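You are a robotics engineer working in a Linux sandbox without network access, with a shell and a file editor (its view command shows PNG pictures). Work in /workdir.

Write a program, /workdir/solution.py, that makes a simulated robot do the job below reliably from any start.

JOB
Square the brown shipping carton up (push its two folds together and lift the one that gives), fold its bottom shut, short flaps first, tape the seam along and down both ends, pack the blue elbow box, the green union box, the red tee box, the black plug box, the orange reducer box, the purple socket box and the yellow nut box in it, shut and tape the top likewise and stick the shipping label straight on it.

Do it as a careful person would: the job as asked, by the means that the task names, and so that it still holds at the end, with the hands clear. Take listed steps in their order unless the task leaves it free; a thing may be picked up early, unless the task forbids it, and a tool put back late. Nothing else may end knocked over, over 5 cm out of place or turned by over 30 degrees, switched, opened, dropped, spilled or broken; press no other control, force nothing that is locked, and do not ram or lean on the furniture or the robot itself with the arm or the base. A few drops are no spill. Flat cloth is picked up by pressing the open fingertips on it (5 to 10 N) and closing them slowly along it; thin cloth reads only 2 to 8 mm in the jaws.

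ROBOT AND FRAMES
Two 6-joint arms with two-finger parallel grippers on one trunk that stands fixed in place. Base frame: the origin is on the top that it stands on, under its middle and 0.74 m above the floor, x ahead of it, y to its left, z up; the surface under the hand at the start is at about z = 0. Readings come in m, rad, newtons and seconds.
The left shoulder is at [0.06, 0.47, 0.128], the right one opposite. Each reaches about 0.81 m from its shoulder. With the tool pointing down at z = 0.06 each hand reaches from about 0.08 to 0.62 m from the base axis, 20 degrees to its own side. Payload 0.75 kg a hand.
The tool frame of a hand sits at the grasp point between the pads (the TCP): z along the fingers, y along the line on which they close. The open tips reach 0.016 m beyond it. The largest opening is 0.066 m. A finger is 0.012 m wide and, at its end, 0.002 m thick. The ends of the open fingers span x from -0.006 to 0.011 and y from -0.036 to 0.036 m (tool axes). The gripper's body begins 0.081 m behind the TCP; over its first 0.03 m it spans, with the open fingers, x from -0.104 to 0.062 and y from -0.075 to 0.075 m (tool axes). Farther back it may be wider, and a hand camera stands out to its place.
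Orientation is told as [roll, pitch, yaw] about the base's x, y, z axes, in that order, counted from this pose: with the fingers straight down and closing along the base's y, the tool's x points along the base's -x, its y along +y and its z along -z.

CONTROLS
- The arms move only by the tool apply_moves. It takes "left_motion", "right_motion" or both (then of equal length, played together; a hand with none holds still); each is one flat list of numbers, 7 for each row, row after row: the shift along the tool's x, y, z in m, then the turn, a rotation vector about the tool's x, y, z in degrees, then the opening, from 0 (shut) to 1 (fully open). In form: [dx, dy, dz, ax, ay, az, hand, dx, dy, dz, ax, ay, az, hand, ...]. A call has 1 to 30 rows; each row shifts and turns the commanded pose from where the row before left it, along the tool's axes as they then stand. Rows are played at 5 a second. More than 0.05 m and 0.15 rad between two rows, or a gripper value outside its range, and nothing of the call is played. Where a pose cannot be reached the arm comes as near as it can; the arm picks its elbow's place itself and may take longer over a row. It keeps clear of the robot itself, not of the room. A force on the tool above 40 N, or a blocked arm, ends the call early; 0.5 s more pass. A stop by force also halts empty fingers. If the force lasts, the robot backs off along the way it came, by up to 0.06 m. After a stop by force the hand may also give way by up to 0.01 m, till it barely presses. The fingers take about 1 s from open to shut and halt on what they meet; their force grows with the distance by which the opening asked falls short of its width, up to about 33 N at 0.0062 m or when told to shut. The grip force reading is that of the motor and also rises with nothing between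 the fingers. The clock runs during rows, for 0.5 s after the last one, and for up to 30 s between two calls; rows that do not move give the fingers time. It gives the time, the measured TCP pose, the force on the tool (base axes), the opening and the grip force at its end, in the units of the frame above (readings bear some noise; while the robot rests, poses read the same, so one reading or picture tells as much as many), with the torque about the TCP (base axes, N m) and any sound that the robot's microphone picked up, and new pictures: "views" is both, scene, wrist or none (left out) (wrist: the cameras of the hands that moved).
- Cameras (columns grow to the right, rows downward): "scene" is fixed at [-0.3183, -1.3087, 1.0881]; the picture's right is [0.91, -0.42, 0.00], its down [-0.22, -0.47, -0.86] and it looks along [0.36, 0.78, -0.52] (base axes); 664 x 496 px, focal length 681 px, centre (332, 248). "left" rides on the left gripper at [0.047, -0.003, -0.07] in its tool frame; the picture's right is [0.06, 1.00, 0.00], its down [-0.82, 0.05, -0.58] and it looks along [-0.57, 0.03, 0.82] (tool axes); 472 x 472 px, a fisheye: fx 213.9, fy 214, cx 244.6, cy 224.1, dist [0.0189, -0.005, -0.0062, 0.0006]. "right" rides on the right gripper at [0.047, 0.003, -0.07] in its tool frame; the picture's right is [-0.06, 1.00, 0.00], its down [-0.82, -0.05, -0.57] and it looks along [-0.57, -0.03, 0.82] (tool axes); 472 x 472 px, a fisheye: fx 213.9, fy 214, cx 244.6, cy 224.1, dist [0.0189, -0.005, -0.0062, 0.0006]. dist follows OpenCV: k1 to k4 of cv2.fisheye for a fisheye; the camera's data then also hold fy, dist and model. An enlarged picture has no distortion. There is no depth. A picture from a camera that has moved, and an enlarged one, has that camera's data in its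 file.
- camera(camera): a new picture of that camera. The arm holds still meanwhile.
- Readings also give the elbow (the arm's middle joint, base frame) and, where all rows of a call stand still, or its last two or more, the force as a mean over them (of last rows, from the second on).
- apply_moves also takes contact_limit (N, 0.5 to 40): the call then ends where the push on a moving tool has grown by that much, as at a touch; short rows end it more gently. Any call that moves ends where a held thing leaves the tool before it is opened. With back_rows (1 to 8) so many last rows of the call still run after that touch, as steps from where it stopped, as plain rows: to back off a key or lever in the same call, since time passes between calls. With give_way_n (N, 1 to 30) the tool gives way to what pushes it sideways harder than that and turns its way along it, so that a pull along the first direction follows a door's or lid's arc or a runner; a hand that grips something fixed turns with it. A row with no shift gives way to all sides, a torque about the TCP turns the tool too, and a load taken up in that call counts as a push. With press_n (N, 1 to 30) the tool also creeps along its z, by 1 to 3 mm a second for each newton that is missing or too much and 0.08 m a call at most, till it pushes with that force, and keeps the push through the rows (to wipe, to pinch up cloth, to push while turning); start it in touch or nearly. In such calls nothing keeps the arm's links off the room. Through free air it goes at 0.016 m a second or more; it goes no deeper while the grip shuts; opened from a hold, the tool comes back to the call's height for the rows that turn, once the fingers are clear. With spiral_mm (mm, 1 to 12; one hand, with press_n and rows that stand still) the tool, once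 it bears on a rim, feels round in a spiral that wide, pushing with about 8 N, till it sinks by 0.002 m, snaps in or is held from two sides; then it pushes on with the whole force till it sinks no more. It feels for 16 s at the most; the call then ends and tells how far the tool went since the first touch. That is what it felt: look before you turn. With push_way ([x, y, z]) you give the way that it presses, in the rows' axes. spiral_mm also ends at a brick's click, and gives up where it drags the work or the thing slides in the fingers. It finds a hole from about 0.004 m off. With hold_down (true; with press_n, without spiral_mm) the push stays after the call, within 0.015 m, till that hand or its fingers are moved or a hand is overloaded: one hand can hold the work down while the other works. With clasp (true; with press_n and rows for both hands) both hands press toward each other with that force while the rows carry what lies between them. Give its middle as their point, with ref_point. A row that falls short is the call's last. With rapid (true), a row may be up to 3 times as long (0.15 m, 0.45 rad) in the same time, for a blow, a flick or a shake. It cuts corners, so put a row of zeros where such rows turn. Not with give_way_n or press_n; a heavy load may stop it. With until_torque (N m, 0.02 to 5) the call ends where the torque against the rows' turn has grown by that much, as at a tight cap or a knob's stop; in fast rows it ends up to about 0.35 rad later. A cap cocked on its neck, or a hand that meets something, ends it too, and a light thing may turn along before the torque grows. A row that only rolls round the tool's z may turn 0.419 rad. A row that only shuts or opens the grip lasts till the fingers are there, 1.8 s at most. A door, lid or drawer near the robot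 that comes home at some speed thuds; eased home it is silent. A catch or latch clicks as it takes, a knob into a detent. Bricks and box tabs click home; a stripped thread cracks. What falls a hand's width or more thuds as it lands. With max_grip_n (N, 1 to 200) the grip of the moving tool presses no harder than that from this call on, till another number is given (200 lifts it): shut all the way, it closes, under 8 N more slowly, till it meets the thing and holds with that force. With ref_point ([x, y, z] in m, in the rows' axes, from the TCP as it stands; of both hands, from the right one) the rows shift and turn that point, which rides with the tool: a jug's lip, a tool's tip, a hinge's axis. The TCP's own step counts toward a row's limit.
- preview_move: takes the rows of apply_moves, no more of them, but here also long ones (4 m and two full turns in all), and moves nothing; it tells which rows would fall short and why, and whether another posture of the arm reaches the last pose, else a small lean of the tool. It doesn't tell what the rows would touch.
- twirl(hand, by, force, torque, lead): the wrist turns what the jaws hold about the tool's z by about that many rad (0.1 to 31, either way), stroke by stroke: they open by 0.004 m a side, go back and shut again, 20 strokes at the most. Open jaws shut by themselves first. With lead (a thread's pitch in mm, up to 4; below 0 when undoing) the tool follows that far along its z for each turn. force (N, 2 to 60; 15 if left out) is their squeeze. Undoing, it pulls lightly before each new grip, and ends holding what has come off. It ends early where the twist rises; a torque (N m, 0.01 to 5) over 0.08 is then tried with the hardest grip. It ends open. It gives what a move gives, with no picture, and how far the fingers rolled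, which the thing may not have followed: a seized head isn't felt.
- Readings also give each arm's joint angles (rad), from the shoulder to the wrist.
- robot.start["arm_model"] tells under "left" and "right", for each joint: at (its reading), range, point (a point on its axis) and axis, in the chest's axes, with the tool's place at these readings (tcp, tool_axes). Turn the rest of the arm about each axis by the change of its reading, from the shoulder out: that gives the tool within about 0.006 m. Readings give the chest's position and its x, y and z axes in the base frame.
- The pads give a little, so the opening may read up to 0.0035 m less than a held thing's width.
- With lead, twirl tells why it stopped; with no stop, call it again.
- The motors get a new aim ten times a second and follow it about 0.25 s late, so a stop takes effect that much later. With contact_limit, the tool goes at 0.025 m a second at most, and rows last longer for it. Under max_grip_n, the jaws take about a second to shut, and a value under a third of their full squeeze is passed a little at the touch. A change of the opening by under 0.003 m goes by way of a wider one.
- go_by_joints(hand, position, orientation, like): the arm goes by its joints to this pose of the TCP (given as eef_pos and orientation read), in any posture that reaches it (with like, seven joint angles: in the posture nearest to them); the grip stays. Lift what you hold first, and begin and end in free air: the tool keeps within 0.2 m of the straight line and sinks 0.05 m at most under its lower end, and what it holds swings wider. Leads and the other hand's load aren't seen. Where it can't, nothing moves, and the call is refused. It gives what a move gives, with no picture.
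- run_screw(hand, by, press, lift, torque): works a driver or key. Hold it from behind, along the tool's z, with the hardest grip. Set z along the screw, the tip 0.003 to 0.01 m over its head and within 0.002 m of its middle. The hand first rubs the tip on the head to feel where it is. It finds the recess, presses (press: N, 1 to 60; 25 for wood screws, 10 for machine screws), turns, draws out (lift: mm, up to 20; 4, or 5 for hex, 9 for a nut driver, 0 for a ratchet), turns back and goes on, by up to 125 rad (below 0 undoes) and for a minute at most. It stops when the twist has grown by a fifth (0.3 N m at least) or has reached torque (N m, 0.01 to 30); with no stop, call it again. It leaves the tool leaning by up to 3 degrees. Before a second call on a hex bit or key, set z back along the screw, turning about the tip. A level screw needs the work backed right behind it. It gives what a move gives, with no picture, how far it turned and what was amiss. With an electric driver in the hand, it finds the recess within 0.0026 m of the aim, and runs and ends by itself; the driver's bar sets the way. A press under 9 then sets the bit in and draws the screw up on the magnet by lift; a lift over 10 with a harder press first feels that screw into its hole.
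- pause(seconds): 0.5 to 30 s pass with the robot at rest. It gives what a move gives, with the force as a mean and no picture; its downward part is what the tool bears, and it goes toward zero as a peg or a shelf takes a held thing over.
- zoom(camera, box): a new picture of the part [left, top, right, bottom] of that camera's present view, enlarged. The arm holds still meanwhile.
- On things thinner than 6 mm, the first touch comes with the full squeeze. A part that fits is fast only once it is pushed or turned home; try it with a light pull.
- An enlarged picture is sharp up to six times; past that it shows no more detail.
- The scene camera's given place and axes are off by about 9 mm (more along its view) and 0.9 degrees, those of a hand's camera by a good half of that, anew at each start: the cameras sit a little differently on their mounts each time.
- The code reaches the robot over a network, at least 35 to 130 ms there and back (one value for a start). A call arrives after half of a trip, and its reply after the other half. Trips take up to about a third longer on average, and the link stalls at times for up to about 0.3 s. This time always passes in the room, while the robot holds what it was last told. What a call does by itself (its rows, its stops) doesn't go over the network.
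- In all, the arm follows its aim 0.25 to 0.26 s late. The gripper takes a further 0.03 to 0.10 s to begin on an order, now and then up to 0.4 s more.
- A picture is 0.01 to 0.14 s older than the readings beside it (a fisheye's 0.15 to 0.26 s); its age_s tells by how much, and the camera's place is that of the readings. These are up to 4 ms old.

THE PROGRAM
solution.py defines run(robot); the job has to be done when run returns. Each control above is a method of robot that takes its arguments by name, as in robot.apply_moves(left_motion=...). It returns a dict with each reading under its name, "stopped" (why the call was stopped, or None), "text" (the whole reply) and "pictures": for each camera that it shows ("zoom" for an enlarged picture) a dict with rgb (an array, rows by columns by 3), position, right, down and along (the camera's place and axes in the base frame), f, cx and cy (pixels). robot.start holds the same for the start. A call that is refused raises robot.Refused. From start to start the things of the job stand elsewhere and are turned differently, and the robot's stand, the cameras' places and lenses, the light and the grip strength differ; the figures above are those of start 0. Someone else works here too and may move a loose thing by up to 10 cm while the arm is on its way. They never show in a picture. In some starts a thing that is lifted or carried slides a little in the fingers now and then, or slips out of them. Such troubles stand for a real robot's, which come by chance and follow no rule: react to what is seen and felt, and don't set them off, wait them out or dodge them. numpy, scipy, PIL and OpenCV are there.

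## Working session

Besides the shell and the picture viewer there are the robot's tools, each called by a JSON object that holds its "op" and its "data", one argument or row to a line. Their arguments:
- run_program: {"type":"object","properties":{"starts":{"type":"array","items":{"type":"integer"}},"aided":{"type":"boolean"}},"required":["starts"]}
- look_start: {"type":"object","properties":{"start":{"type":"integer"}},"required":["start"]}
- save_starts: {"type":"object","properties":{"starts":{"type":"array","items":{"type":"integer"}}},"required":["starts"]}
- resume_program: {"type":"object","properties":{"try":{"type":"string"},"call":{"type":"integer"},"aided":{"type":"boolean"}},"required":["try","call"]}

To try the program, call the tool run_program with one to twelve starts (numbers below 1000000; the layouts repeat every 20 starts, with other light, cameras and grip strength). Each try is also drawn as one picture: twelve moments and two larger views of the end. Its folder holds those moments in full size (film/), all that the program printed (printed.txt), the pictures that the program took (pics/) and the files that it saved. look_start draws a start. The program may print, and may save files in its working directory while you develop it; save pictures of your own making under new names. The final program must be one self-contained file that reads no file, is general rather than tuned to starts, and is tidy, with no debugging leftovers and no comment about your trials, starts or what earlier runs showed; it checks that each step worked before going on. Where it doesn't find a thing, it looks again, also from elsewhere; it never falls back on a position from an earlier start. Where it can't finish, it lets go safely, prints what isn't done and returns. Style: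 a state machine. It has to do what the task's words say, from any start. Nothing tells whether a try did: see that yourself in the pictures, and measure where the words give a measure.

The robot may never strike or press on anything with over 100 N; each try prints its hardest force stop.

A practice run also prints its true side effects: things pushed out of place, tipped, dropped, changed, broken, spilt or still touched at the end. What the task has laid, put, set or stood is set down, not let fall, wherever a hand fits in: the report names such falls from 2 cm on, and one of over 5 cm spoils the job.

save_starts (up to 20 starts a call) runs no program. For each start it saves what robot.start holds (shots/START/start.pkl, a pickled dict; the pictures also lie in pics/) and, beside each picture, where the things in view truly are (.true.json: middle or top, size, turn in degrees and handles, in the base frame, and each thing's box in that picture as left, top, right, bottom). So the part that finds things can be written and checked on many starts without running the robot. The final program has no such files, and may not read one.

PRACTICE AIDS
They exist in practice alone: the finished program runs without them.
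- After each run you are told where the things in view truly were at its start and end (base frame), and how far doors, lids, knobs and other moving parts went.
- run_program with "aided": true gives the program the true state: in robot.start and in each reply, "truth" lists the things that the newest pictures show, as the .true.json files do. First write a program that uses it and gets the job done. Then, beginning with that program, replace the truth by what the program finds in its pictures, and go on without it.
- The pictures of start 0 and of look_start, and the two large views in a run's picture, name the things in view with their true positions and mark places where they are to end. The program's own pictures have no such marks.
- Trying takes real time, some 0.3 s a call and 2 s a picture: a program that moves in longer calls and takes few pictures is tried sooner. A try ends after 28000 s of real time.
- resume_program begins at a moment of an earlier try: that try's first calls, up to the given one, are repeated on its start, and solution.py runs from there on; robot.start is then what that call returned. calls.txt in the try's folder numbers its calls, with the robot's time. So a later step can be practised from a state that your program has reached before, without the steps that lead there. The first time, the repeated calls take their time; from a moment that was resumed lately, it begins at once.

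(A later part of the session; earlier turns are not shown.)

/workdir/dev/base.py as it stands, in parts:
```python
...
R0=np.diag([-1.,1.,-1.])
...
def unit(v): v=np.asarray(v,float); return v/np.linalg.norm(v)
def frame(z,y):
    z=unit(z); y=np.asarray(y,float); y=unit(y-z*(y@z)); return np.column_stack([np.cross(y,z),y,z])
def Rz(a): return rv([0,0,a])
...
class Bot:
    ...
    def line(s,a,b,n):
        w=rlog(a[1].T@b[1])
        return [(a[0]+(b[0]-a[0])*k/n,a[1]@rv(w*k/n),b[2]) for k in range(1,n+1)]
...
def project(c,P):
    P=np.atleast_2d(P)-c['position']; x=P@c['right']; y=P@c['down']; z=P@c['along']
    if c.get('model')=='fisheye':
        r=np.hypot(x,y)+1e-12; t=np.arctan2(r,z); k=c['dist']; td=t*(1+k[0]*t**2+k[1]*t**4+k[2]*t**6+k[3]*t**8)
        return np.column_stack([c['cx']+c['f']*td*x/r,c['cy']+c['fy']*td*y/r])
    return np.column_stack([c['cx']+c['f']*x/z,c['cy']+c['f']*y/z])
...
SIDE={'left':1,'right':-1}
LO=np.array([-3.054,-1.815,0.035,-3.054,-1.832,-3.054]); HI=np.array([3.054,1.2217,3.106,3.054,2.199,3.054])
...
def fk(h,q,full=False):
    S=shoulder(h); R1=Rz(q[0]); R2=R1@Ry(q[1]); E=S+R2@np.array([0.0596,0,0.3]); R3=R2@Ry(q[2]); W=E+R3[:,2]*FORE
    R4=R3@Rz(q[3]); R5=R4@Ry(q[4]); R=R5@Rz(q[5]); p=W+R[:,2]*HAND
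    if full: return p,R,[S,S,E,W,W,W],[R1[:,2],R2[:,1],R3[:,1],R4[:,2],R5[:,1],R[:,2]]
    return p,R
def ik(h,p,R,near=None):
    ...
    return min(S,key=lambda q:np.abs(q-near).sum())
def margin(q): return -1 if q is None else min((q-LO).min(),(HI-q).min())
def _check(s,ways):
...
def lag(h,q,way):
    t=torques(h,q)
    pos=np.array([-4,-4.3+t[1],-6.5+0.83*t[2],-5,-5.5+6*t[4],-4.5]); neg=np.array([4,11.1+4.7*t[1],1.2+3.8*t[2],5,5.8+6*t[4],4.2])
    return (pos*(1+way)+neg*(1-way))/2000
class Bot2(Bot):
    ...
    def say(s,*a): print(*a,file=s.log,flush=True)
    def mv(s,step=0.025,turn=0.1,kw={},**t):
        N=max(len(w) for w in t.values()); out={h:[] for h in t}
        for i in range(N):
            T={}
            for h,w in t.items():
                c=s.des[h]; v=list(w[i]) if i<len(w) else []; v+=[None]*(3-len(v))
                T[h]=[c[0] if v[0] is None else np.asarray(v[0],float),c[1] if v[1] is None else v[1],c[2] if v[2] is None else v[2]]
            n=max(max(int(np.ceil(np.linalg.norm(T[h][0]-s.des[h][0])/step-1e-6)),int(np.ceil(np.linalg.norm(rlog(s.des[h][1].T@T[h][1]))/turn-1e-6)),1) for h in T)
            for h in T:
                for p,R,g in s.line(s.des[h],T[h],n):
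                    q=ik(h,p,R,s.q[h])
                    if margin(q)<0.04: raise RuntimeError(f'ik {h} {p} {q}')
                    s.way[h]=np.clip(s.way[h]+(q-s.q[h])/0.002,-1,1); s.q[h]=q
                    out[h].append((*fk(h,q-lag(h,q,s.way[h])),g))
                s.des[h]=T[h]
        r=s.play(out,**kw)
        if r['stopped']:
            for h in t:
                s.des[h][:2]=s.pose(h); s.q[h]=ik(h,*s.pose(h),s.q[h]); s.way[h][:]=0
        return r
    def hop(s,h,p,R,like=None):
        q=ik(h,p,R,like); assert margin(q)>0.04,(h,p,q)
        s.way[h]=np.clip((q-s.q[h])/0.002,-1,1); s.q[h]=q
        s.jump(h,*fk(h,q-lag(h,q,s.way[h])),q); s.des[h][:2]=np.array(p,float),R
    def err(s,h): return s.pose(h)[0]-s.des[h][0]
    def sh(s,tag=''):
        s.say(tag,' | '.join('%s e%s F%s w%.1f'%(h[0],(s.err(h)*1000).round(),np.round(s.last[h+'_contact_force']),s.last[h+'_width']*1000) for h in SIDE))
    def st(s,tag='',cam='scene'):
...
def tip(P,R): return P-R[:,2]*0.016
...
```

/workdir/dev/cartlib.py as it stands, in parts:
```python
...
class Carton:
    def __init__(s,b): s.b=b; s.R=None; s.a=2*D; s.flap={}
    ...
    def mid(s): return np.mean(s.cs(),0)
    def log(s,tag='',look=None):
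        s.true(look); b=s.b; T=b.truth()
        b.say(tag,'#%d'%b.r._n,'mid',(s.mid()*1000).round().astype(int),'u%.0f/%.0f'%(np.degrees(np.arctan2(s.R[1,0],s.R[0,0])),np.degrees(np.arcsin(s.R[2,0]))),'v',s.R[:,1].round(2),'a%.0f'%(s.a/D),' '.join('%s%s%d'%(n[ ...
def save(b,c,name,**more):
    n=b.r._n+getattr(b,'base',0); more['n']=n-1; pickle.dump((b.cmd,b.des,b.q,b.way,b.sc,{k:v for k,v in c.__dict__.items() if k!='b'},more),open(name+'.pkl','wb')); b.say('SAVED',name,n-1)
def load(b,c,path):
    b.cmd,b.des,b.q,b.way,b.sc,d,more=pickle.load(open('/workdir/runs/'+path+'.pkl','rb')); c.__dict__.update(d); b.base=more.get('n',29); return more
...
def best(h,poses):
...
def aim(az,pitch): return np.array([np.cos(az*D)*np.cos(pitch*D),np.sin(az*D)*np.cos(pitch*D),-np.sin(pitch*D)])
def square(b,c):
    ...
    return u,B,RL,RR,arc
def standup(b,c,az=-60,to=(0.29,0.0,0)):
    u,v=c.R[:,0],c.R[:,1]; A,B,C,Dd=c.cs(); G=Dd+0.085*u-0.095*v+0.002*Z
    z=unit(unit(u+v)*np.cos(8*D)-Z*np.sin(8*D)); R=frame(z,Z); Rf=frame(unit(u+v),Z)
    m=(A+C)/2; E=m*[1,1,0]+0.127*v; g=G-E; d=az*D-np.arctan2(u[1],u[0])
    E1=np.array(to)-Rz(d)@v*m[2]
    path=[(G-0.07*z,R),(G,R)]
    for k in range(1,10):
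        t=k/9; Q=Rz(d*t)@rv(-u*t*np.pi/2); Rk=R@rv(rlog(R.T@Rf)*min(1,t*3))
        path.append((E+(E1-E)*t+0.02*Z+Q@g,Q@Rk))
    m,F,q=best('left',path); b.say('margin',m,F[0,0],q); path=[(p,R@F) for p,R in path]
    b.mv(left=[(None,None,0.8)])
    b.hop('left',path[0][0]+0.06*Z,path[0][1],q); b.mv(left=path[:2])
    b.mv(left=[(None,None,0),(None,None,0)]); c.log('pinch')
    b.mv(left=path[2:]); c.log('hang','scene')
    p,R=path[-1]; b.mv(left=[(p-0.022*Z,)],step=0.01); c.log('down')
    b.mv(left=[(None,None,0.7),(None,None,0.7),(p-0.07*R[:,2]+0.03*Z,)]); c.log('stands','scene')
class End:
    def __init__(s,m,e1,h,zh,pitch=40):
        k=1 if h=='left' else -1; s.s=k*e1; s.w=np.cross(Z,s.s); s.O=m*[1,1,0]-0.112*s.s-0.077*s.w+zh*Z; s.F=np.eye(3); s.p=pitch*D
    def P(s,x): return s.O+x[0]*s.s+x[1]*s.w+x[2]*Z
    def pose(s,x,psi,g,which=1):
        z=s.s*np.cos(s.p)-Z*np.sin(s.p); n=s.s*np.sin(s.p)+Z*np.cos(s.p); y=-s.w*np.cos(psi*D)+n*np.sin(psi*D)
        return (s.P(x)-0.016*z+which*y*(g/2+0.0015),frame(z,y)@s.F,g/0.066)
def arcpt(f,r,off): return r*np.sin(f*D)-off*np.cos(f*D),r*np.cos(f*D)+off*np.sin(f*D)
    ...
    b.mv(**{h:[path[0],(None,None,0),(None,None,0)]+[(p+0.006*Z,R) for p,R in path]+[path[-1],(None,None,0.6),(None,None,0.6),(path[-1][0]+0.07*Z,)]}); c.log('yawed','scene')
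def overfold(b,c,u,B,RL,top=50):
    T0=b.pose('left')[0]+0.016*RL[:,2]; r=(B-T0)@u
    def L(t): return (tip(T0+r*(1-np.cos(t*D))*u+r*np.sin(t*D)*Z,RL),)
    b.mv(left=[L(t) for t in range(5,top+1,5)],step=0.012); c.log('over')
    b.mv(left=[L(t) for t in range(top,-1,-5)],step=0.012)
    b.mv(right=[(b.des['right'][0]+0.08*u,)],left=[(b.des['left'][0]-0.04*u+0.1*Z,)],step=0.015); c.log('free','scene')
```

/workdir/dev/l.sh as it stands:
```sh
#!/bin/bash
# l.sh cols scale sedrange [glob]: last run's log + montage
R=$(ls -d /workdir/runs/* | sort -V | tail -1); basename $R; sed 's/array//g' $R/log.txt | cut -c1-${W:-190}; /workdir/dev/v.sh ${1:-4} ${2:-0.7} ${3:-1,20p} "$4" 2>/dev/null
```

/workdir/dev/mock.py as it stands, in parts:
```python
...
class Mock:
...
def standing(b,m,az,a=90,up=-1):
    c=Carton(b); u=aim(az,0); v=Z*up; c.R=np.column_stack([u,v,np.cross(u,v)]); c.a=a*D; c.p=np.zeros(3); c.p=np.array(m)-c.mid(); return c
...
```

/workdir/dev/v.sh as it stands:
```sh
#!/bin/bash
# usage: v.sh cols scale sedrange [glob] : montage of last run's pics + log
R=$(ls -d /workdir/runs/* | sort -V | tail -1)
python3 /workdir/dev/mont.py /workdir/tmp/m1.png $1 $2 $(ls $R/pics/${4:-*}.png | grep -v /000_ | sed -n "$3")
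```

View /workdir/tmp/m1.png

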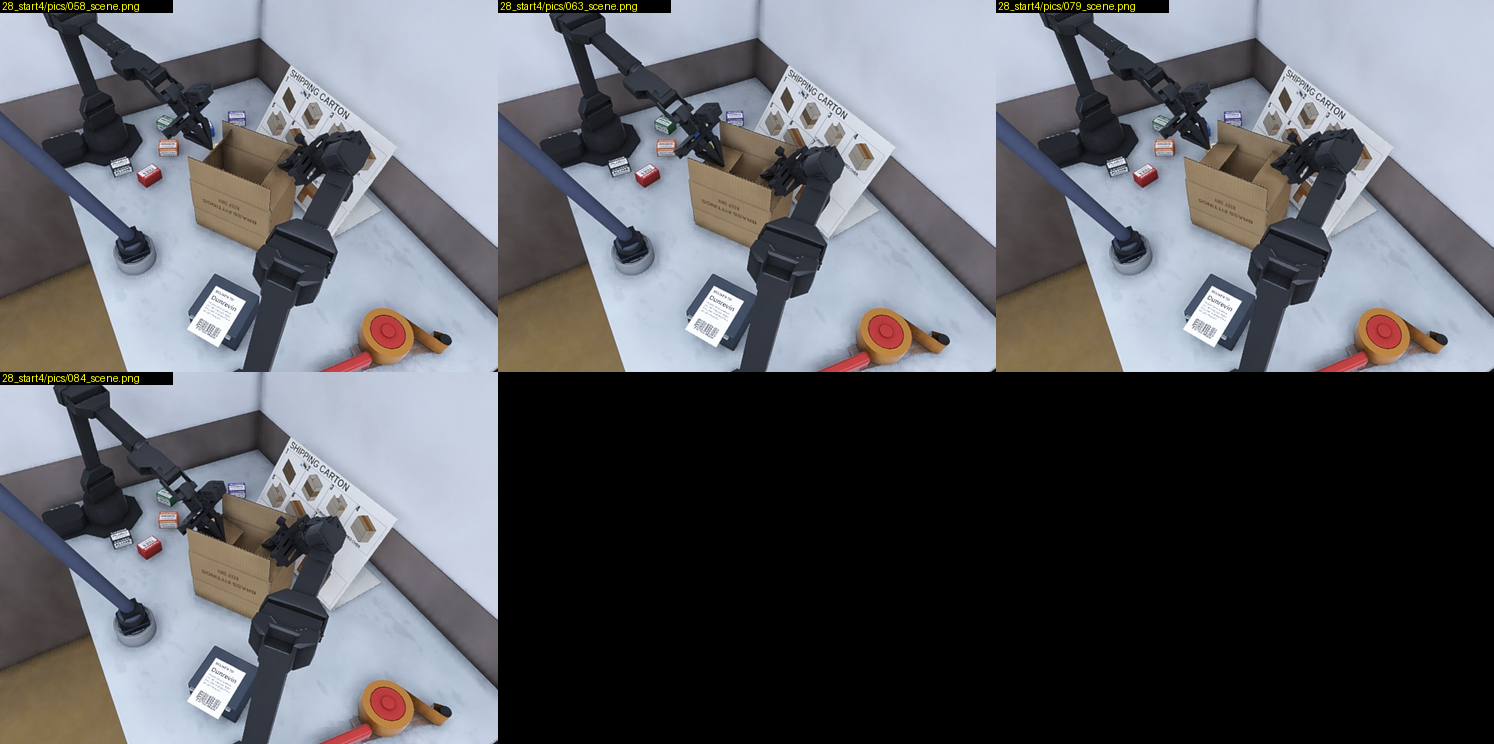

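```bash
cd /workdir; cat > tmp/t.py <<'E'
exec(open('/workdir/dev/mock.py').read())
m=np.array([0.296,-0.005,0.127]); E=End(m,aim(-59,0),'left',0.174,45)
s,z=arcpt(0,0.058,0.04); p,R,g=E.pose((s,0.065,z+0.035),0,0)
for d in ([0,0,0],[0.017,-0.006,0]):
    q=ik('left',p+d,R); print(q,fk('left',q,True)[2][2])
import glob
def back(c,u,z=0):
    d=c['along']+(u[0]-c['cx'])/c['f']*c['right']+(u[1]-c['cy'])/c['f']*c['down']; return c['position']+d*(z-c['position'][2])/d[2]
for s,us in ((4,[(346,103),(100,143),(640,372),(355,290),(440,316),(350,235)]),(0,[(367,177),(200,195),(650,365)])):
    c=pickle.load(open(f'/workdir/shots/{s}/start.pkl','rb'))['pictures']['scene']; c={k:np.array(v) if isinstance(v,list) else v for k,v in c.items()}
    print([back(c,u).round(3) for u in us])
E
python3 tmp/t.py
```

```text
[-1.2739 -0.4233  2.0157  0.2421  0.7937  2.7957] [0.0398 0.5359 0.426 ]
[-1.214  -0.3859  1.9862  0.1866  0.7732  2.8763] [0.0398 0.5241 0.4284]
[array([0.656, 0.597, 0.   ]), array([-0.026,  0.735,  0.   ]), array([ 0.707, -0.434,  0.   ]), array([ 0.337, -0.024,  0.   ]), array([ 0.455, -0.16 ,  0.   ]), array([0.405, 0.119, 0.   ])]
[array([0.779, 0.735, 0.   ]), array([0.173, 0.853, 0.   ]), array([ 0.907, -0.492,  0.   ])]
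```

```bash
cd /workdir; python3 - <<'E'
import pickle,numpy as np,cv2
exec(open('dev/base.py').read())
T=[]
for s in range(20):
    c=pickle.load(open(f'shots/{s}/start.pkl','rb'))['pictures']['scene']; c={k:np.array(v) if isinstance(v,list) else v for k,v in c.items()}
    X,Y=np.meshgrid(np.linspace(0.9,-0.1,250),np.linspace(0.8,-0.6,350),indexing='ij')
    u=project(c,np.column_stack([X.ravel(),Y.ravel(),0*X.ravel()])).reshape(250,350,2).astype(np.float32)
    im=cv2.remap(c['rgb'],u[...,0],u[...,1],cv2.INTER_LINEAR)[...,::-1].copy()
    for x in (0.4,0.5,0.6): cv2.line(im,(0,int((0.9-x)*250)),(349,int((0.9-x)*250)),(0,255,255) if x==0.5 else (0,160,0))
    for y in (0.6,0): cv2.line(im,(int((0.8-y)*250),0),(int((0.8-y)*250),249),(0,0,255))
    cv2.putText(im,str(s),(320,20),0,0.6,(0,0,255),2); T.append(im)
cv2.imwrite('tmp/m2.png',np.vstack([np.hstack(T[i:i+5]) for i in range(0,20,5)]))
E
```

```text
(no output)
```

View /workdir/tmp/m2.png

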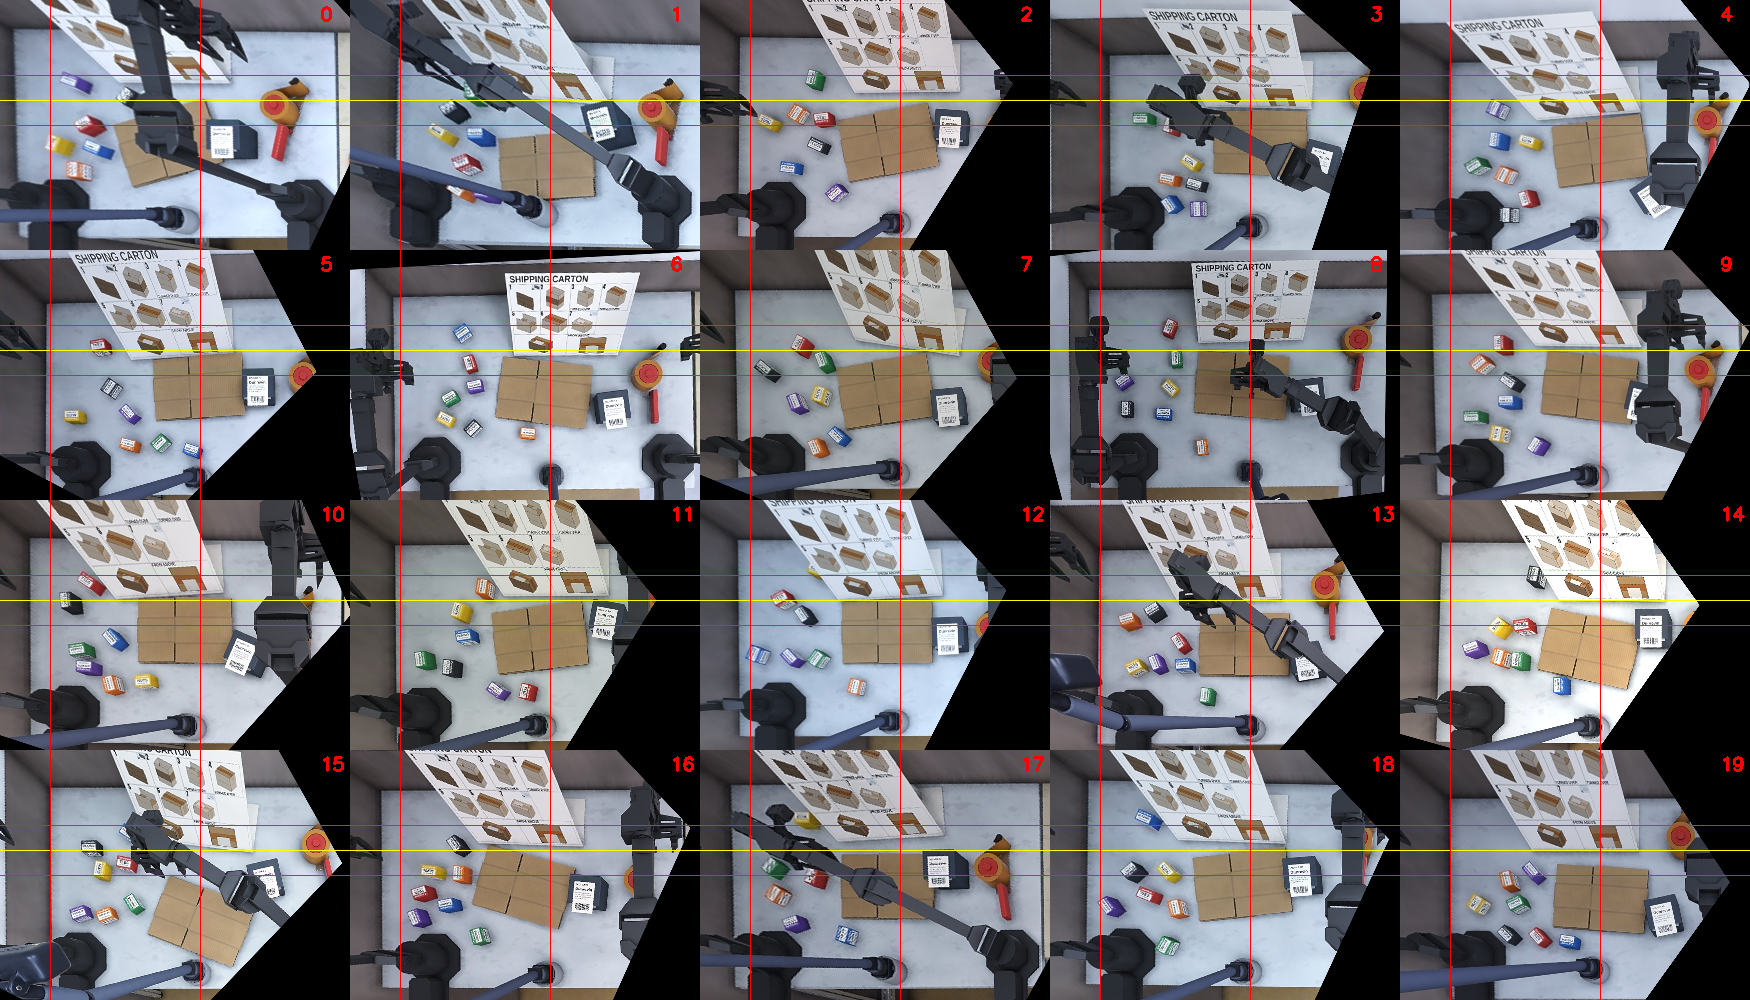

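```bash
cd /workdir
python3 - <<'E'
s=open('dev/base.py').read()
s=s.replace("def margin(q): return -1 if q is None else min((q-LO).min(),(HI-q).min())","def margin(q): return -1 if q is None else min((q-LO).min(),(HI-q).min(),0.04+3*(0.11+(0.32*np.sin(q[1])-0.02)*max(0,-np.sin(q[0]))))")
s=s.replace("s.jump(h,*fk(h,q-lag(h,q,s.way[h])),q); s.des[h][:2]=np.array(p,float),R","s.jump(h,*fk(h,q-lag(h,q,s.way[h])),q); s.des[h][:2]=np.array(p,float),R\n        if s.last['stopped']: s.resync()\n    def resync(s):\n        for h in SIDE: s.cmd[h][:2]=s.pose(h); s.des[h][:2]=s.pose(h); s.q[h]=ik(h,*s.pose(h),s.q[h]); s.way[h][:]=0")
s=s.replace("""        if r['stopped']:
            for h in t:
                s.des[h][:2]=s.pose(h); s.q[h]=ik(h,*s.pose(h),s.q[h]); s.way[h][:]=0
""","""        if r['stopped']: s.resync()
""")
open('dev/base.py','w').write(s)
E
cat > dev/e13.py <<'E'
def test(b,c):
    m=c.mid(); e1=unit(c.R[:,0]*[1,1,0]); E={h:End(m,e1,h,0.174,45) for h in SIDE}
    def short(h,f,off=0.005,up=0,dw=0):
        s,z=arcpt(f,0.05,off); E[h].p=np.interp(f,[0,60,135],[55,55,72])*D
        p,R,g=E[h].pose((s,0.077-0.008+dw,z+up),0,0.0); R=R@Rz(E[h].roll*D)
        return p,R,0
    b.mv(left=[(None,None,0)],right=[(None,None,0)])
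    for h in SIDE:
        opts=[]
        for r in (45,-45,135,-135):
            E[h].roll=r; P=[short(h,0,0.04,0.035),short(h,0),short(h,90),short(h,135)]
            if P[0][1][:,0]@E[h].s<0: continue
            qs=[ik(h,*p[:2]) for p in P]; opts.append((min(margin(q) for q in qs),r))
        b.say(opts); E[h].roll=max(opts)[1]; b.hop(h,*short(h,0,0.04,0.035)[:2])
    b.mv(**{h:[short(h,0,0.04)] for h in SIDE})
    for k in range(4):
        for fs in ((0,15,30,45,60,75),(92,),(105,),(120,),(135,),(150,)) if k==0 else ((60,75,90,105),(120,135,150)):
            b.mv(**{h:[short(h,f) for f in fs] for h in SIDE},step=0.01); c.log(fs[-1],'scene' if fs[-1] in(150,) and k==0 else None)
            if fs[-1]==105 and max(b.err(h)[2] for h in SIDE)>0.009:
                for dw in (0.008,-0.008,0):
                    b.mv(**{h:[short(h,105,dw=dw)] for h in SIDE},step=0.004); c.log('wig')
        if k==2: b.last=b.r.pause(seconds=30); c.log('held')
        b.mv(**{h:[short(h,f) for f in (135,120,105,90,75,60,45)] for h in SIDE},step=0.01); c.log('back','scene')
def run(robot):
    b=Bot2(robot); c=Carton(b); load(b,c,'028_start4/up'); c.log('','scene'); test(b,c); save(b,c,'short')
E
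cat dev/base.py dev/cartlib.py dev/e13.py > solution.py
cat > tmp/t.py <<'E'
exec(open('/workdir/dev/mock.py').read())
b=Bot2(Mock()); c=standing(b,(0.296,-0.005,0.127),-59,84); test(b,c)
E
python3 tmp/t.py
```

```text
[(np.float64(0.017503247504866128), 45), (np.float64(0.017503247504866128), -45)]Traceback (most recent call last):
  File "/workdir/tmp/t.py", line 2, in <module>
    b=Bot2(Mock()); c=standing(b,(0.296,-0.005,0.127),-59,84); test(b,c)
                                                               ~~~~^^^^^
  File "<string>", line 302, in test
  File "<string>", line 152, in hop
AssertionError: ('left', array([0.2048, 0.1283, 0.2721]), array([-1.2319, -0.3329,  1.8881,  0.1382,  0.9896, -2.5988]))
```

```bash
cd /workdir; sed -i 's/0.04+3\*(0.11+/0.04+3*(0.12+/' dev/base.py; cat dev/base.py dev/cartlib.py dev/e13.py > solution.py; python3 tmp/t.py
```

```text
[(np.float64(0.04750324750486611), 45), (np.float64(0.04750324750486611), -45)]
[(np.float64(0.39999999999999997), 45), (np.float64(0.39999999999999997), -45)]
```

{"op": "resume_program", "data": {
  "try": "028_start4",
  "call": 39,
  "aided": true
}}

```text
start 4: the program ran to its end; ended at 180 s after 27 calls; force stops 0; side effects: none; picture: runs/029_start4/film.png
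truly, at the start (base frame, m): brown shipping carton middle [0.308, 0.052, 0.002], turned -83.0 degrees; blue elbow box middle [0.357, 0.365, 0.018], turned 173.0 degrees; brown shipping carton inside top [0.263, 0.047, 0.079], turned -83.0 degrees; green union box middle [0.259, 0.45, 0.018], turned -59.0 degrees; red tee box middle [0.125, 0.249, 0.018], turned -162.0 degrees; black plug box middle [0.062, 0.328, 0.018], turned -2.0 degrees; orange reducer box middle [0.221, 0.338, 0.018], turned -26.0 degrees; purple socket box middle [0.484, 0.371, 0.018], turned -23.0 degrees; yellow nut box middle [0.349, 0.243, 0.018], turned 74.0 degrees; shipping label middle [0.102, -0.268, 0.075], turned -58.0 degrees; red tape gun middle [0.375, -0.471, 0.029], turned -7.0 degrees; label feeder middle [0.124, -0.254, 0.038], turned -58.0 degrees; brown shipping carton right wall middle [0.329, -0.132, 0.004], turned to 2.0 degrees (shut 90.0, open 0.0); brown shipping carton right top flap middle [0.413, -0.122, 0.004], turned to -0.0 degrees (shut 90.0, open 0.0); brown shipping carton right bottom flap middle [0.245, -0.141, 0.004], turned to -0.0 degrees (shut 90.0, open 0.0); brown shipping carton back wall middle [0.325, -0.097, 0.011], turned to 178.0 degrees (shut 90.0, open 0.0)
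truly, at the end (base frame, m): brown shipping carton middle [0.225, -0.054, 0.127], turned -51.0 degrees; blue elbow box middle [0.357, 0.365, 0.018], turned 173.0 degrees; brown shipping carton inside top [0.284, -0.005, 0.171], turned -51.0 degrees; green union box middle [0.259, 0.45, 0.018], turned -59.0 degrees; red tee box middle [0.125, 0.249, 0.018], turned -162.0 degrees; black plug box middle [0.062, 0.328, 0.018], turned -2.0 degrees; orange reducer box middle [0.221, 0.338, 0.018], turned -26.0 degrees; purple socket box middle [0.484, 0.371, 0.018], turned -23.0 degrees; yellow nut box middle [0.349, 0.243, 0.018], turned 74.0 degrees; shipping label middle [0.102, -0.268, 0.075], turned -58.0 degrees; brown shipping carton left bottom flap middle [0.237, 0.052, 0.181], turned to 78.7 degrees (shut 90.0, open 0.0); brown shipping carton right bottom flap middle [0.332, -0.063, 0.181], turned to 78.2 degrees (shut 90.0, open 0.0); brown shipping carton left wall middle [0.213, 0.081, 0.127], turned to 89.5 degrees (shut 90.0, open 0.0); brown shipping carton back bottom flap middle [0.345, 0.044, 0.215], turned to -1.4 degrees (shut 90.0, open 0.0); brown shipping carton right wall middle [0.355, -0.091, 0.127], turned to 89.5 degrees (shut 90.0, open 0.0); brown shipping carton front bottom flap middle [0.224, -0.054, 0.215], turned to -1.4 degrees (shut 90.0, open 0.0)
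truly, parts that move: brown shipping carton right wall turns from 90 (shut) to 0 (open) degrees: 2 at the start, 2 to 132.4 on the way, 89.5 at the end; brown shipping carton right top flap turns from 90 (shut) to 0 (open) degrees: -0 at the start, -0 to -0 on the way, -0 at the end; brown shipping carton right bottom flap turns from 90 (shut) to 0 (open) degrees: -0 at the start, -0 to 130.2 on the way, 78.2 at the end; brown shipping carton back wall turns from 90 (shut) to 0 (open) degrees: 178 at the start, 47.6 to 178 on the way, 89.6 at the end; brown shipping carton left wall turns from 90 (shut) to 0 (open) degrees: 2 at the start, 2 to 132.5 on the way, 89.5 at the end; brown shipping carton left bottom flap turns from 90 (shut) to 0 (open) degrees: 0 at the start, 0 to 131.3 on the way, 78.7 at the end; brown shipping carton left top flap turns from 90 (shut) to 0 (open) degrees: 0 at the start, 0 to 0 on the way, 0 at the end; brown shipping carton front bottom flap turns from 90 (shut) to 0 (open) degrees: 0 at the start, -6.5 to 0.2 on the way, -1.4 at the end
```

```bash
cd /workdir; dev/l.sh 3 0.75 '1,13p' | sed 's/v \[[^]]*\]//'
```

```text
029_start4
 #2 mid [295  -5 127] u-59/-0  a83  | l[ 1  0 -1] F[ 0  0 -8] r[ 1 -1  5] F[ 2  2 -1] 
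[(np.float64(0.04679120446492661), 45), (np.float64(0.04679120446492661), -45)]
[(np.float64(0.39999999999999997), 45), (np.float64(0.39999999999999997), -45)]
75 #7 mid [295 -11 126] u-50/-0  a83 bB-5 fB-6 lB58 rB55 | l[0 1 9] F[-7 16  2] r[ 6 -5  6] F[ -8 -15   3] 
92 #8 mid [297 -12 126] u-50/0  a85 bB-6 fB-6 lB67 rB67 | l[ 3  1 16] F[-6 15  7] r[ 5 -4 11] F[ -2 -12  10] 
105 #9 mid [295 -11 126] u-50/0  a87 lB92 rB90 | l[5 0 8] F[-2  8  0] r[0 0 4] F[3 2 9] 
120 #10 mid [294 -11 126] u-50/-0  a88 lB113 rB107 | l[ 4 -1  5] F[-5 12 -1] r[-2  2  2] F[-3 -4  5] 
135 #11 mid [294 -11 126] u-50/-0  a88 lB131 rB119 | l[ 2 -1  4] F[-5 10  0] r[-3  3  4] F[1 3 9] 
150 #13 mid [291  -8 126] u-51/0  a90 lB130 rB129 | l[ 6 -5 13] F[ 13 -22  10] r[-10   8   6] F[ 8 19  7] 
back #15 mid [291  -7 127] u-50/0  a88 lB72 rB68 | l[-1  1 -1] F[  6 -12   2] r[ 0 -1  0] F[-1  1 -7] 
105 #16 mid [291  -7 126] u-50/-0  a88 lB99 rB93 | l[1 1 2] F[-7 12 -2] r[-1  1  2] F[2 3 7] 
150 #17 mid [288  -6 126] u-50/0  a90 lB131 rB129 | l[ 5 -4 10] F[ 13 -24   9] r[-10   9   8] F[ 6 18  6] 
back #19 mid [288  -6 127] u-50/-0  a89 lB74 rB72 | l[ 0 -1 -1] F[  7 -13   2] r[ 0  0 -1] F[-1  1 -8] 
105 #20 mid [289  -6 126] u-50/-0  a89 lB99 rB93 | l[0 1 2] F[-7 13 -3] r[-1  1  1] F[2 2 7] 
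150 #21 mid [287  -5 126] u-51/0  a90 lB131 rB129 | l[ 5 -5  9] F[ 12 -22   8] r[-9  9 10] F[ 6 17  6] 
held #22 mid [286  -4 126] u-51/0  a91 lB131 rB129 | l[ 3 -2 10] F[ 6 -8  3] r[-9  7 12] F[-2  5  1] 
back #24 mid [286  -4 127] u-50/-0  a90 lB78 rB78 | l[ 0  0 -1] F[  6 -13   2] r[1 0 0] F[-1  0 -8] 
105 #25 mid [286  -4 126] u-50/-0  a89 lB98 rB95 | l[0 0 3] F[-6 11 -4] r[1 1 1] F[ 0 -2  4] 
150 #26 mid [285  -5 126] u-51/0  a90 lB131 rB130 | l[ 4 -3  8] F[ 12 -22   7] r[-9  9 11] F[ 8 20  8] 
back #28 mid [284  -5 127] u-51/-0  a90 lB78 rB78 | l[ 0  1 -2] F[ 4 -9 -1] r[1 1 1] F[-1  1 -8] 
SAVED short 66
```

```bash
cd /workdir
cat > dev/e14.py <<'E'
def test(b,c):
    m=c.mid()*[1,1,0]; e1=unit(c.R[:,0]*[1,1,0]); e2=np.cross(Z,e1); W={'left':-e2,'right':e2}
    R={h:frame(unit(W[h]+0.55*e1*SIDE[h])*np.cos(45*D)-Z*np.sin(45*D),e1) for h in SIDE}
    def lf(h,f,off=0.005,up=0):
        w,z=arcpt(f,0.058,off); return tip(m+(w-0.077)*W[h]+(0.1777+z+up)*Z,R[h]),R[h],0
    for h in SIDE:
        b.mv(**{h:[(b.des[h][0]+0.05*Z,)]})
        mg,F,q=best(h,[lf(h,0,0.04,0.05)[:2],lf(h,90)[:2]]); R[h]=R[h]@F; b.hop(h,*lf(h,0,0.04,0.05)[:2],q)
    b.mv(**{h:[lf(h,0,0.03)] for h in SIDE})
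    for f in (0,8,16,24,32,40,50,60,75,90,95):
        b.mv(**{h:[lf(h,f)] for h in SIDE},step=0.006); c.log(f,'scene' if f in(32,95) else None)
        if b.last['stopped']: break
def run(robot):
    b=Bot2(robot); c=Carton(b); load(b,c,'029_start4/short'); c.log('','scene'); test(b,c); save(b,c,'long')
E
cat dev/base.py dev/cartlib.py dev/e14.py > solution.py
cat > tmp/t.py <<'E'
exec(open('/workdir/dev/mock.py').read())
b=Bot2(Mock()); c=standing(b,(0.284,-0.005,0.127),-51,90); test(b,c)
E
python3 tmp/t.py
```

```text
(no output)
```

{"op": "resume_program", "data": {
  "try": "029_start4",
  "call": 66,
  "aided": true
}}

```text
start 4: the program ran to its end; ended at 197 s after 15 calls; force stops 1, the hardest at 40 N; side effects: order carton back bottom is still touched; order carton front bottom is still touched; picture: runs/030_start4/film.png
truly, at the start (base frame, m): brown shipping carton middle [0.308, 0.052, 0.002], turned -83.0 degrees; blue elbow box middle [0.357, 0.365, 0.018], turned 173.0 degrees; brown shipping carton inside top [0.263, 0.047, 0.079], turned -83.0 degrees; green union box middle [0.259, 0.45, 0.018], turned -59.0 degrees; red tee box middle [0.125, 0.249, 0.018], turned -162.0 degrees; black plug box middle [0.062, 0.328, 0.018], turned -2.0 degrees; orange reducer box middle [0.221, 0.338, 0.018], turned -26.0 degrees; purple socket box middle [0.484, 0.371, 0.018], turned -23.0 degrees; yellow nut box middle [0.349, 0.243, 0.018], turned 74.0 degrees; shipping label middle [0.102, -0.268, 0.075], turned -58.0 degrees; red tape gun middle [0.375, -0.471, 0.029], turned -7.0 degrees; label feeder middle [0.124, -0.254, 0.038], turned -58.0 degrees; brown shipping carton right wall middle [0.329, -0.132, 0.004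], turned to 2.0 degrees (shut 90.0, open 0.0); brown shipping carton right top flap middle [0.413, -0.122, 0.004], turned to -0.0 degrees (shut 90.0, open 0.0); brown shipping carton right bottom flap middle [0.245, -0.141, 0.004], turned to -0.0 degrees (shut 90.0, open 0.0); brown shipping carton back wall middle [0.325, -0.097, 0.011], turned to 178.0 degrees (shut 90.0, open 0.0)
truly, at the end (base frame, m): brown shipping carton middle [0.23, -0.035, 0.126], turned -56.0 degrees; blue elbow box middle [0.357, 0.365, 0.018], turned 173.0 degrees; brown shipping carton inside top [0.293, 0.008, 0.171], turned -56.0 degrees; green union box middle [0.259, 0.45, 0.018], turned -59.0 degrees; red tee box middle [0.125, 0.249, 0.018], turned -162.0 degrees; black plug box middle [0.062, 0.328, 0.018], turned -2.0 degrees; orange reducer box middle [0.221, 0.338, 0.018], turned -26.0 degrees; purple socket box middle [0.484, 0.371, 0.018], turned -23.0 degrees; shipping label middle [0.102, -0.268, 0.075], turned -58.0 degrees; brown shipping carton back bottom flap middle [0.351, 0.047, 0.214], turned to 11.5 degrees (shut 90.0, open 0.0); brown shipping carton front bottom flap middle [0.238, -0.029, 0.214], turned to 15.4 degrees (shut 90.0, open 0.0); brown shipping carton back wall middle [0.357, 0.051, 0.126], turned to 90.1 degrees (shut 90.0, open 0.0); brown shipping carton right bottom flap middle [0.335, -0.053, 0.18], turned to 79.5 degrees (shut 90.0, open 0.0); brown shipping carton left bottom flap middle [0.252, 0.07, 0.18], turned to 79.5 degrees (shut 90.0, open 0.0); brown shipping carton left wall middle [0.231, 0.101, 0.126], turned to 89.9 degrees (shut 90.0, open 0.0); brown shipping carton right wall middle [0.356, -0.084, 0.126], turned to 89.9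 degrees (shut 90.0, open 0.0)
truly, parts that move: brown shipping carton right wall turns from 90 (shut) to 0 (open) degrees: 2 at the start, 2 to 90.8 on the way, 89.9 at the end; brown shipping carton right top flap turns from 90 (shut) to 0 (open) degrees: -0 at the start, -0 to -0 on the way, -0 at the end; brown shipping carton right bottom flap turns from 90 (shut) to 0 (open) degrees: -0 at the start, -0 to 129.8 on the way, 79.5 at the end; brown shipping carton back wall turns from 90 (shut) to 0 (open) degrees: 178 at the start, 89.2 to 178 on the way, 90.1 at the end; brown shipping carton back bottom flap turns from 90 (shut) to 0 (open) degrees: -0.4 at the start, -6.5 to 15.4 on the way, 11.5 at the end; brown shipping carton left bottom flap turns from 90 (shut) to 0 (open) degrees: 0.1 at the start, 0.1 to 131.1 on the way, 79.5 at the end; brown shipping carton front bottom flap turns from 90 (shut) to 0 (open) degrees: 0.2 at the start, -6.7 to 15.8 on the way, 15.4 at the end; brown shipping carton left wall turns from 90 (shut) to 0 (open) degrees: 83.4 at the start, 83.4 to 90.8 on the way, 89.9 at the end
STOP stopped in row 2 (right hand): the force on the tool passed its limit at 40 N (the readings are from after the stop); the commanded pose is now the measured one
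```

```bash
cd /workdir; dev/l.sh 3 0.75 '1,13p' | sed 's/v \[[^]]*\]//'
```

```text
030_start4
 #2 mid [285  -6 127] u-51/0  a90 lB78 rB78 | l[0 0 0] F[  6 -12   3] r[1 0 1] F[-2  1 -8] 
0 #8 mid [285  -6 127] u-51/0  a90 lB78 rB78 | l[ 1  1 -1] F[ 16 -12   6] r[0 0 1] F[ -4 -10  -3] 
8 #9 mid [285  -6 127] u-51/0  a90 bB3 fB4 lB78 rB78 | l[ 4  2 -2] F[ 17 -10   5] r[-2  0  1] F[ -7 -12  -5] 
16 #10 mid [285  -5 127] u-51/-0  a90 bB8 fB10 lB78 rB78 | l[ 7  4 -1] F[18 -8  5] r[-3  1  2] F[ -9 -12  -5] 
24 #11 mid [287  -3 127] u-51/0  a90 bB13 fB13 lB78 rB78 | l[11  7  0] F[20 -7  6] r[-5  0  3] F[-11 -15   0] 
32 #13 mid [289   0 126] u-53/-0  a90 bB14 fB14 lB78 rB78 | l[19 14  3] F[23  1  7] r[-8  0  6] F[-16 -20   1] 
40 #14 mid [291   2 126] u-54/-0  a90 bB14 fB15 lB79 rB78 | l[27 18  7] F[24  6 10] r[-12  -1  10] F[-20 -27   4] 
50 #15 mid [292   6 126] u-55/0  a90 bB15 fB15 lB79 rB79 | l[37 23  8] F[32  3 12] r[-17   0  16] F[-25 -30   7] 
60 #16 mid [293   8 126] u-56/-0  a90 bB11 fB15 lB79 rB79 | l[0 0 0] F[-5  9 -6] r[0 0 0] F[-2 -3  2] stopped in row 2 (right hand): the force on the tool passed its limit at 
SAVED long 81
```

```bash
cd /workdir
python3 - <<'E'
s=open('dev/cartlib.py').read()
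s=s.replace("def standup(b,c,az=-60,to=(0.29,0.0,0))","def standup(b,c,az=-45,to=(0.295,0.0,0))")
s=s.replace("def __init__(s,m,e1,h,zh,pitch=40):\n        k=1 if h=='left' else -1; s.s=k*e1; s.w=np.cross(Z,s.s);","def __init__(s,m,e1,h,zh,pitch=40,side=1):\n        k=1 if h=='left' else -1; s.s=k*e1; s.w=side*np.cross(Z,s.s);")
a=s.index('def overfold')
s=s[:a]+'''def overfold(b,c,u,B,RL,top=49):
    T0=b.pose('left')[0]+0.016*RL[:,2]; r=(B-T0)@u
    def L(t): return (tip(T0+r*(1-np.cos(t*D))*u+r*np.sin(t*D)*Z,RL),)
    b.mv(left=[L(t) for t in np.linspace(5,top,10)],step=0.012); b.last=b.r.pause(seconds=25); c.log('over')
    b.mv(left=[L(t) for t in np.linspace(top,0,10)],step=0.012)
    b.mv(right=[(b.des['right'][0]+0.08*u,)],left=[(b.des['left'][0]-0.04*u+0.1*Z,)],step=0.015); c.log('free','scene')
def pass1(b,c,zh=0.174,e=0.012):
    m=c.mid(); e1=unit(c.R[:,0]*[1,1,0]); E={h:End(m,e1,h,zh,48) for h in SIDE}
    def short(h,f,off=0.005,up=0): s,z=arcpt(f,0.058,off); return E[h].pose((s,0.077-e,z+up),0,0.0)
    b.mv(left=[(None,None,0)],right=[(None,None,0)])
    for h in SIDE:
        mg,E[h].F,q=best(h,[p[:2] for p in [short(h,0,0.025,0.025),short(h,0),short(h,90)]]); b.say(h,mg); b.hop(h,*short(h,0,0.025,0.025)[:2],q)
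    b.mv(**{h:[short(h,0,0.025)] for h in SIDE})
    for fs in ((0,15,30),(45,60),(75,92)):
        b.mv(**{h:[short(h,f) for f in fs] for h in SIDE},step=0.01); c.log(fs[-1],'scene' if fs[-1]==92 else None)
    b.mv(**{h:[short(h,f) for f in (70,45)]+[short(h,10,0.01,0.02)] for h in SIDE},step=0.015); c.log('back')
def straddle(b,c,zh=0.174):
    m=c.mid(); e1=unit(c.R[:,0]*[1,1,0]); E={h:End(m,e1,h,zh,38,-1) for h in SIDE}; G=0.066; PS=52
    def short(h,f,off=0.004,dw=0): s,z=arcpt(f,0.055,off); return E[h].pose((s,0.028+dw,z),PS,G)
    sB=0.055+0.069*np.sin(PS*D)*np.sin(38*D)
    def long_(h,f,psi,g,r=0.042): w,z=arcpt(f,r,0.005); return E[h].pose((sB,w,z+0.0037),psi,g,-1)
    for h in SIDE:
        pre=E[h].pose((-0.015,0.028,0.062),PS,G)
        mg,E[h].F,q=best(h,[p[:2] for p in [pre,short(h,95),long_(h,90,0,G)]]); b.say(h,mg,E[h].F[0,0])
        b.mv(**{h:[(None,None,1)]}); b.hop(h,*E[h].pose((-0.015,0.028,0.062),PS,G)[:2],q)
    c.log('pre','scene')
    for fs in ((35,50,65),(80,95)):
        b.mv(**{h:[short(h,f) for f in fs] for h in SIDE},step=0.01); c.log(fs[-1],'scene' if fs[-1]==95 else None)
    for dw in (0.012,0.022,0.032):
        b.mv(**{h:[short(h,95,dw=dw)] for h in SIDE},step=0.006); c.log('dw%.0f'%(dw*1000))
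    b.mv(right=[short('right',95,dw=0.042)],step=0.006); c.log('R42','scene')
    for f,psi,g in ((55,25,0.055),(70,5,0.05),(92,-10,0.05),(92,-10,0.005)):
        b.mv(right=[long_('right',f,psi,g)],step=0.01); c.log('R%d'%f,'scene' if g<0.01 else None)
    for f,psi in ((35,35),(50,20),(70,5),(92,0)):
        b.mv(left=[long_('left',f,psi,G)],step=0.01); c.log('L%d'%f,'scene' if f==92 else None)
    p,R,g=b.des['right']; b.mv(right=[(p+0.05*Z-0.03*R[:,2],)]); c.log('held','scene')
'''
open('dev/cartlib.py','w').write(s)
E
cat > dev/e15.py <<'E'
def run(robot):
    b=Bot2(robot); c=Carton(b)
    u,B,RL,RR,arc=square(b,c); overfold(b,c,u,B,RL)
    b.hop('right',np.array([0.3,-0.33,0.25]),R0)
    standup(b,c); save(b,c,'up')
    pass1(b,c); save(b,c,'short')
    straddle(b,c); save(b,c,'shut')
E
cat dev/base.py dev/cartlib.py dev/e15.py > solution.py
cat > tmp/t.py <<'E'
exec(open('/workdir/dev/mock.py').read())
b=Bot2(Mock()); c=standing(b,(0.30,0.0,0.127),-44,80); pass1(b,c); straddle(b,c)
E
python3 tmp/t.py
```

```text
left 0.11182581767859895Traceback (most recent call last):
  File "/workdir/tmp/t.py", line 2, in <module>
    b=Bot2(Mock()); c=standing(b,(0.30,0.0,0.127),-44,80); pass1(b,c); straddle(b,c)
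                                                           ~~~~~^^^^^
  File "<string>", line 294, in pass1
  File "<string>", line 227, in best
ValueError: max() iterable argument is empty
```

```bash
cd /workdir; python3 - <<'E'
s=open('dev/cartlib.py').read()
s=s.replace("s.F=np.eye(3); s.p=pitch*D","s.F=np.eye(3); s.p=pitch*D; s.yaw=0")
s=s.replace("y=-s.w*np.cos(psi*D)+n*np.sin(psi*D)\n","y=-s.w*np.cos(psi*D)+n*np.sin(psi*D); z,y=Rz(s.yaw*D)@z,Rz(s.yaw*D)@y\n")
s=s.replace("E={h:End(m,e1,h,zh,48) for h in SIDE}","E={h:End(m,e1,h,zh,45) for h in SIDE}; E['right'].yaw=-22; E['left'].yaw=10")
s=s.replace("az=-45,to=(0.295,0.0,0)","az=-48,to=(0.29,0.0,0)")
open('dev/cartlib.py','w').write(s)
E
cat dev/base.py dev/cartlib.py dev/e15.py > solution.py; sed -i 's/(0.30,0.0,0.127),-44/(0.295,-0.003,0.127),-47/' tmp/t.py; python3 tmp/t.py
```

```text
left 0.12715884246340098
right 0.39999999999999997
left 0.013314940717109862 1.0Traceback (most recent call last):
  File "/workdir/tmp/t.py", line 2, in <module>
    b=Bot2(Mock()); c=standing(b,(0.295,-0.003,0.127),-47,80); pass1(b,c); straddle(b,c)
                                                                           ~~~~~~~~^^^^^
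  File "<string>", line 307, in straddle
  File "<string>", line 152, in hop
AssertionError: ('left', array([0.2626, 0.1348, 0.2673]), array([-1.1624, -0.3859,  2.0842,  0.4733,  0.6188,  0.2965]))
```

```bash
cd /workdir; sed -i "s/az=-48,to=(0.29,0.0,0)/az=-61,to=(0.295,0.0,0)/; s/E\['right'\].yaw=-22; E\['left'\].yaw=10/E['right'].yaw=-10; E['left'].yaw=-10/" dev/cartlib.py
cat dev/base.py dev/cartlib.py dev/e15.py > solution.py; sed -i 's/(0.295,-0.003,0.127),-47/(0.30,-0.005,0.127),-59/' tmp/t.py; python3 tmp/t.py
```

```text
left 0.025963481179306143Traceback (most recent call last):
  File "/workdir/tmp/t.py", line 2, in <module>
    b=Bot2(Mock()); c=standing(b,(0.30,-0.005,0.127),-59,80); pass1(b,c); straddle(b,c)
                                                              ~~~~~^^^^^
  File "<string>", line 294, in pass1
  File "<string>", line 152, in hop
AssertionError: ('left', array([0.2137, 0.1163, 0.2683]), array([-1.1359, -0.3759,  2.0115, -0.0731,  0.7232,  0.1033]))
```

```bash
cd /workdir; sed -i "s/E\['right'\].yaw=-10; E\['left'\].yaw=-10/E['right'].yaw=-10; E['left'].yaw=-20; E['left'].p=50*D/" dev/cartlib.py
cat dev/base.py dev/cartlib.py dev/e15.py > solution.py; python3 tmp/t.py
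```

```text
left 0.08876843330751838
right 0.39999999999999997
left -9 1.0
right 0.39999999999999997 1.0
```

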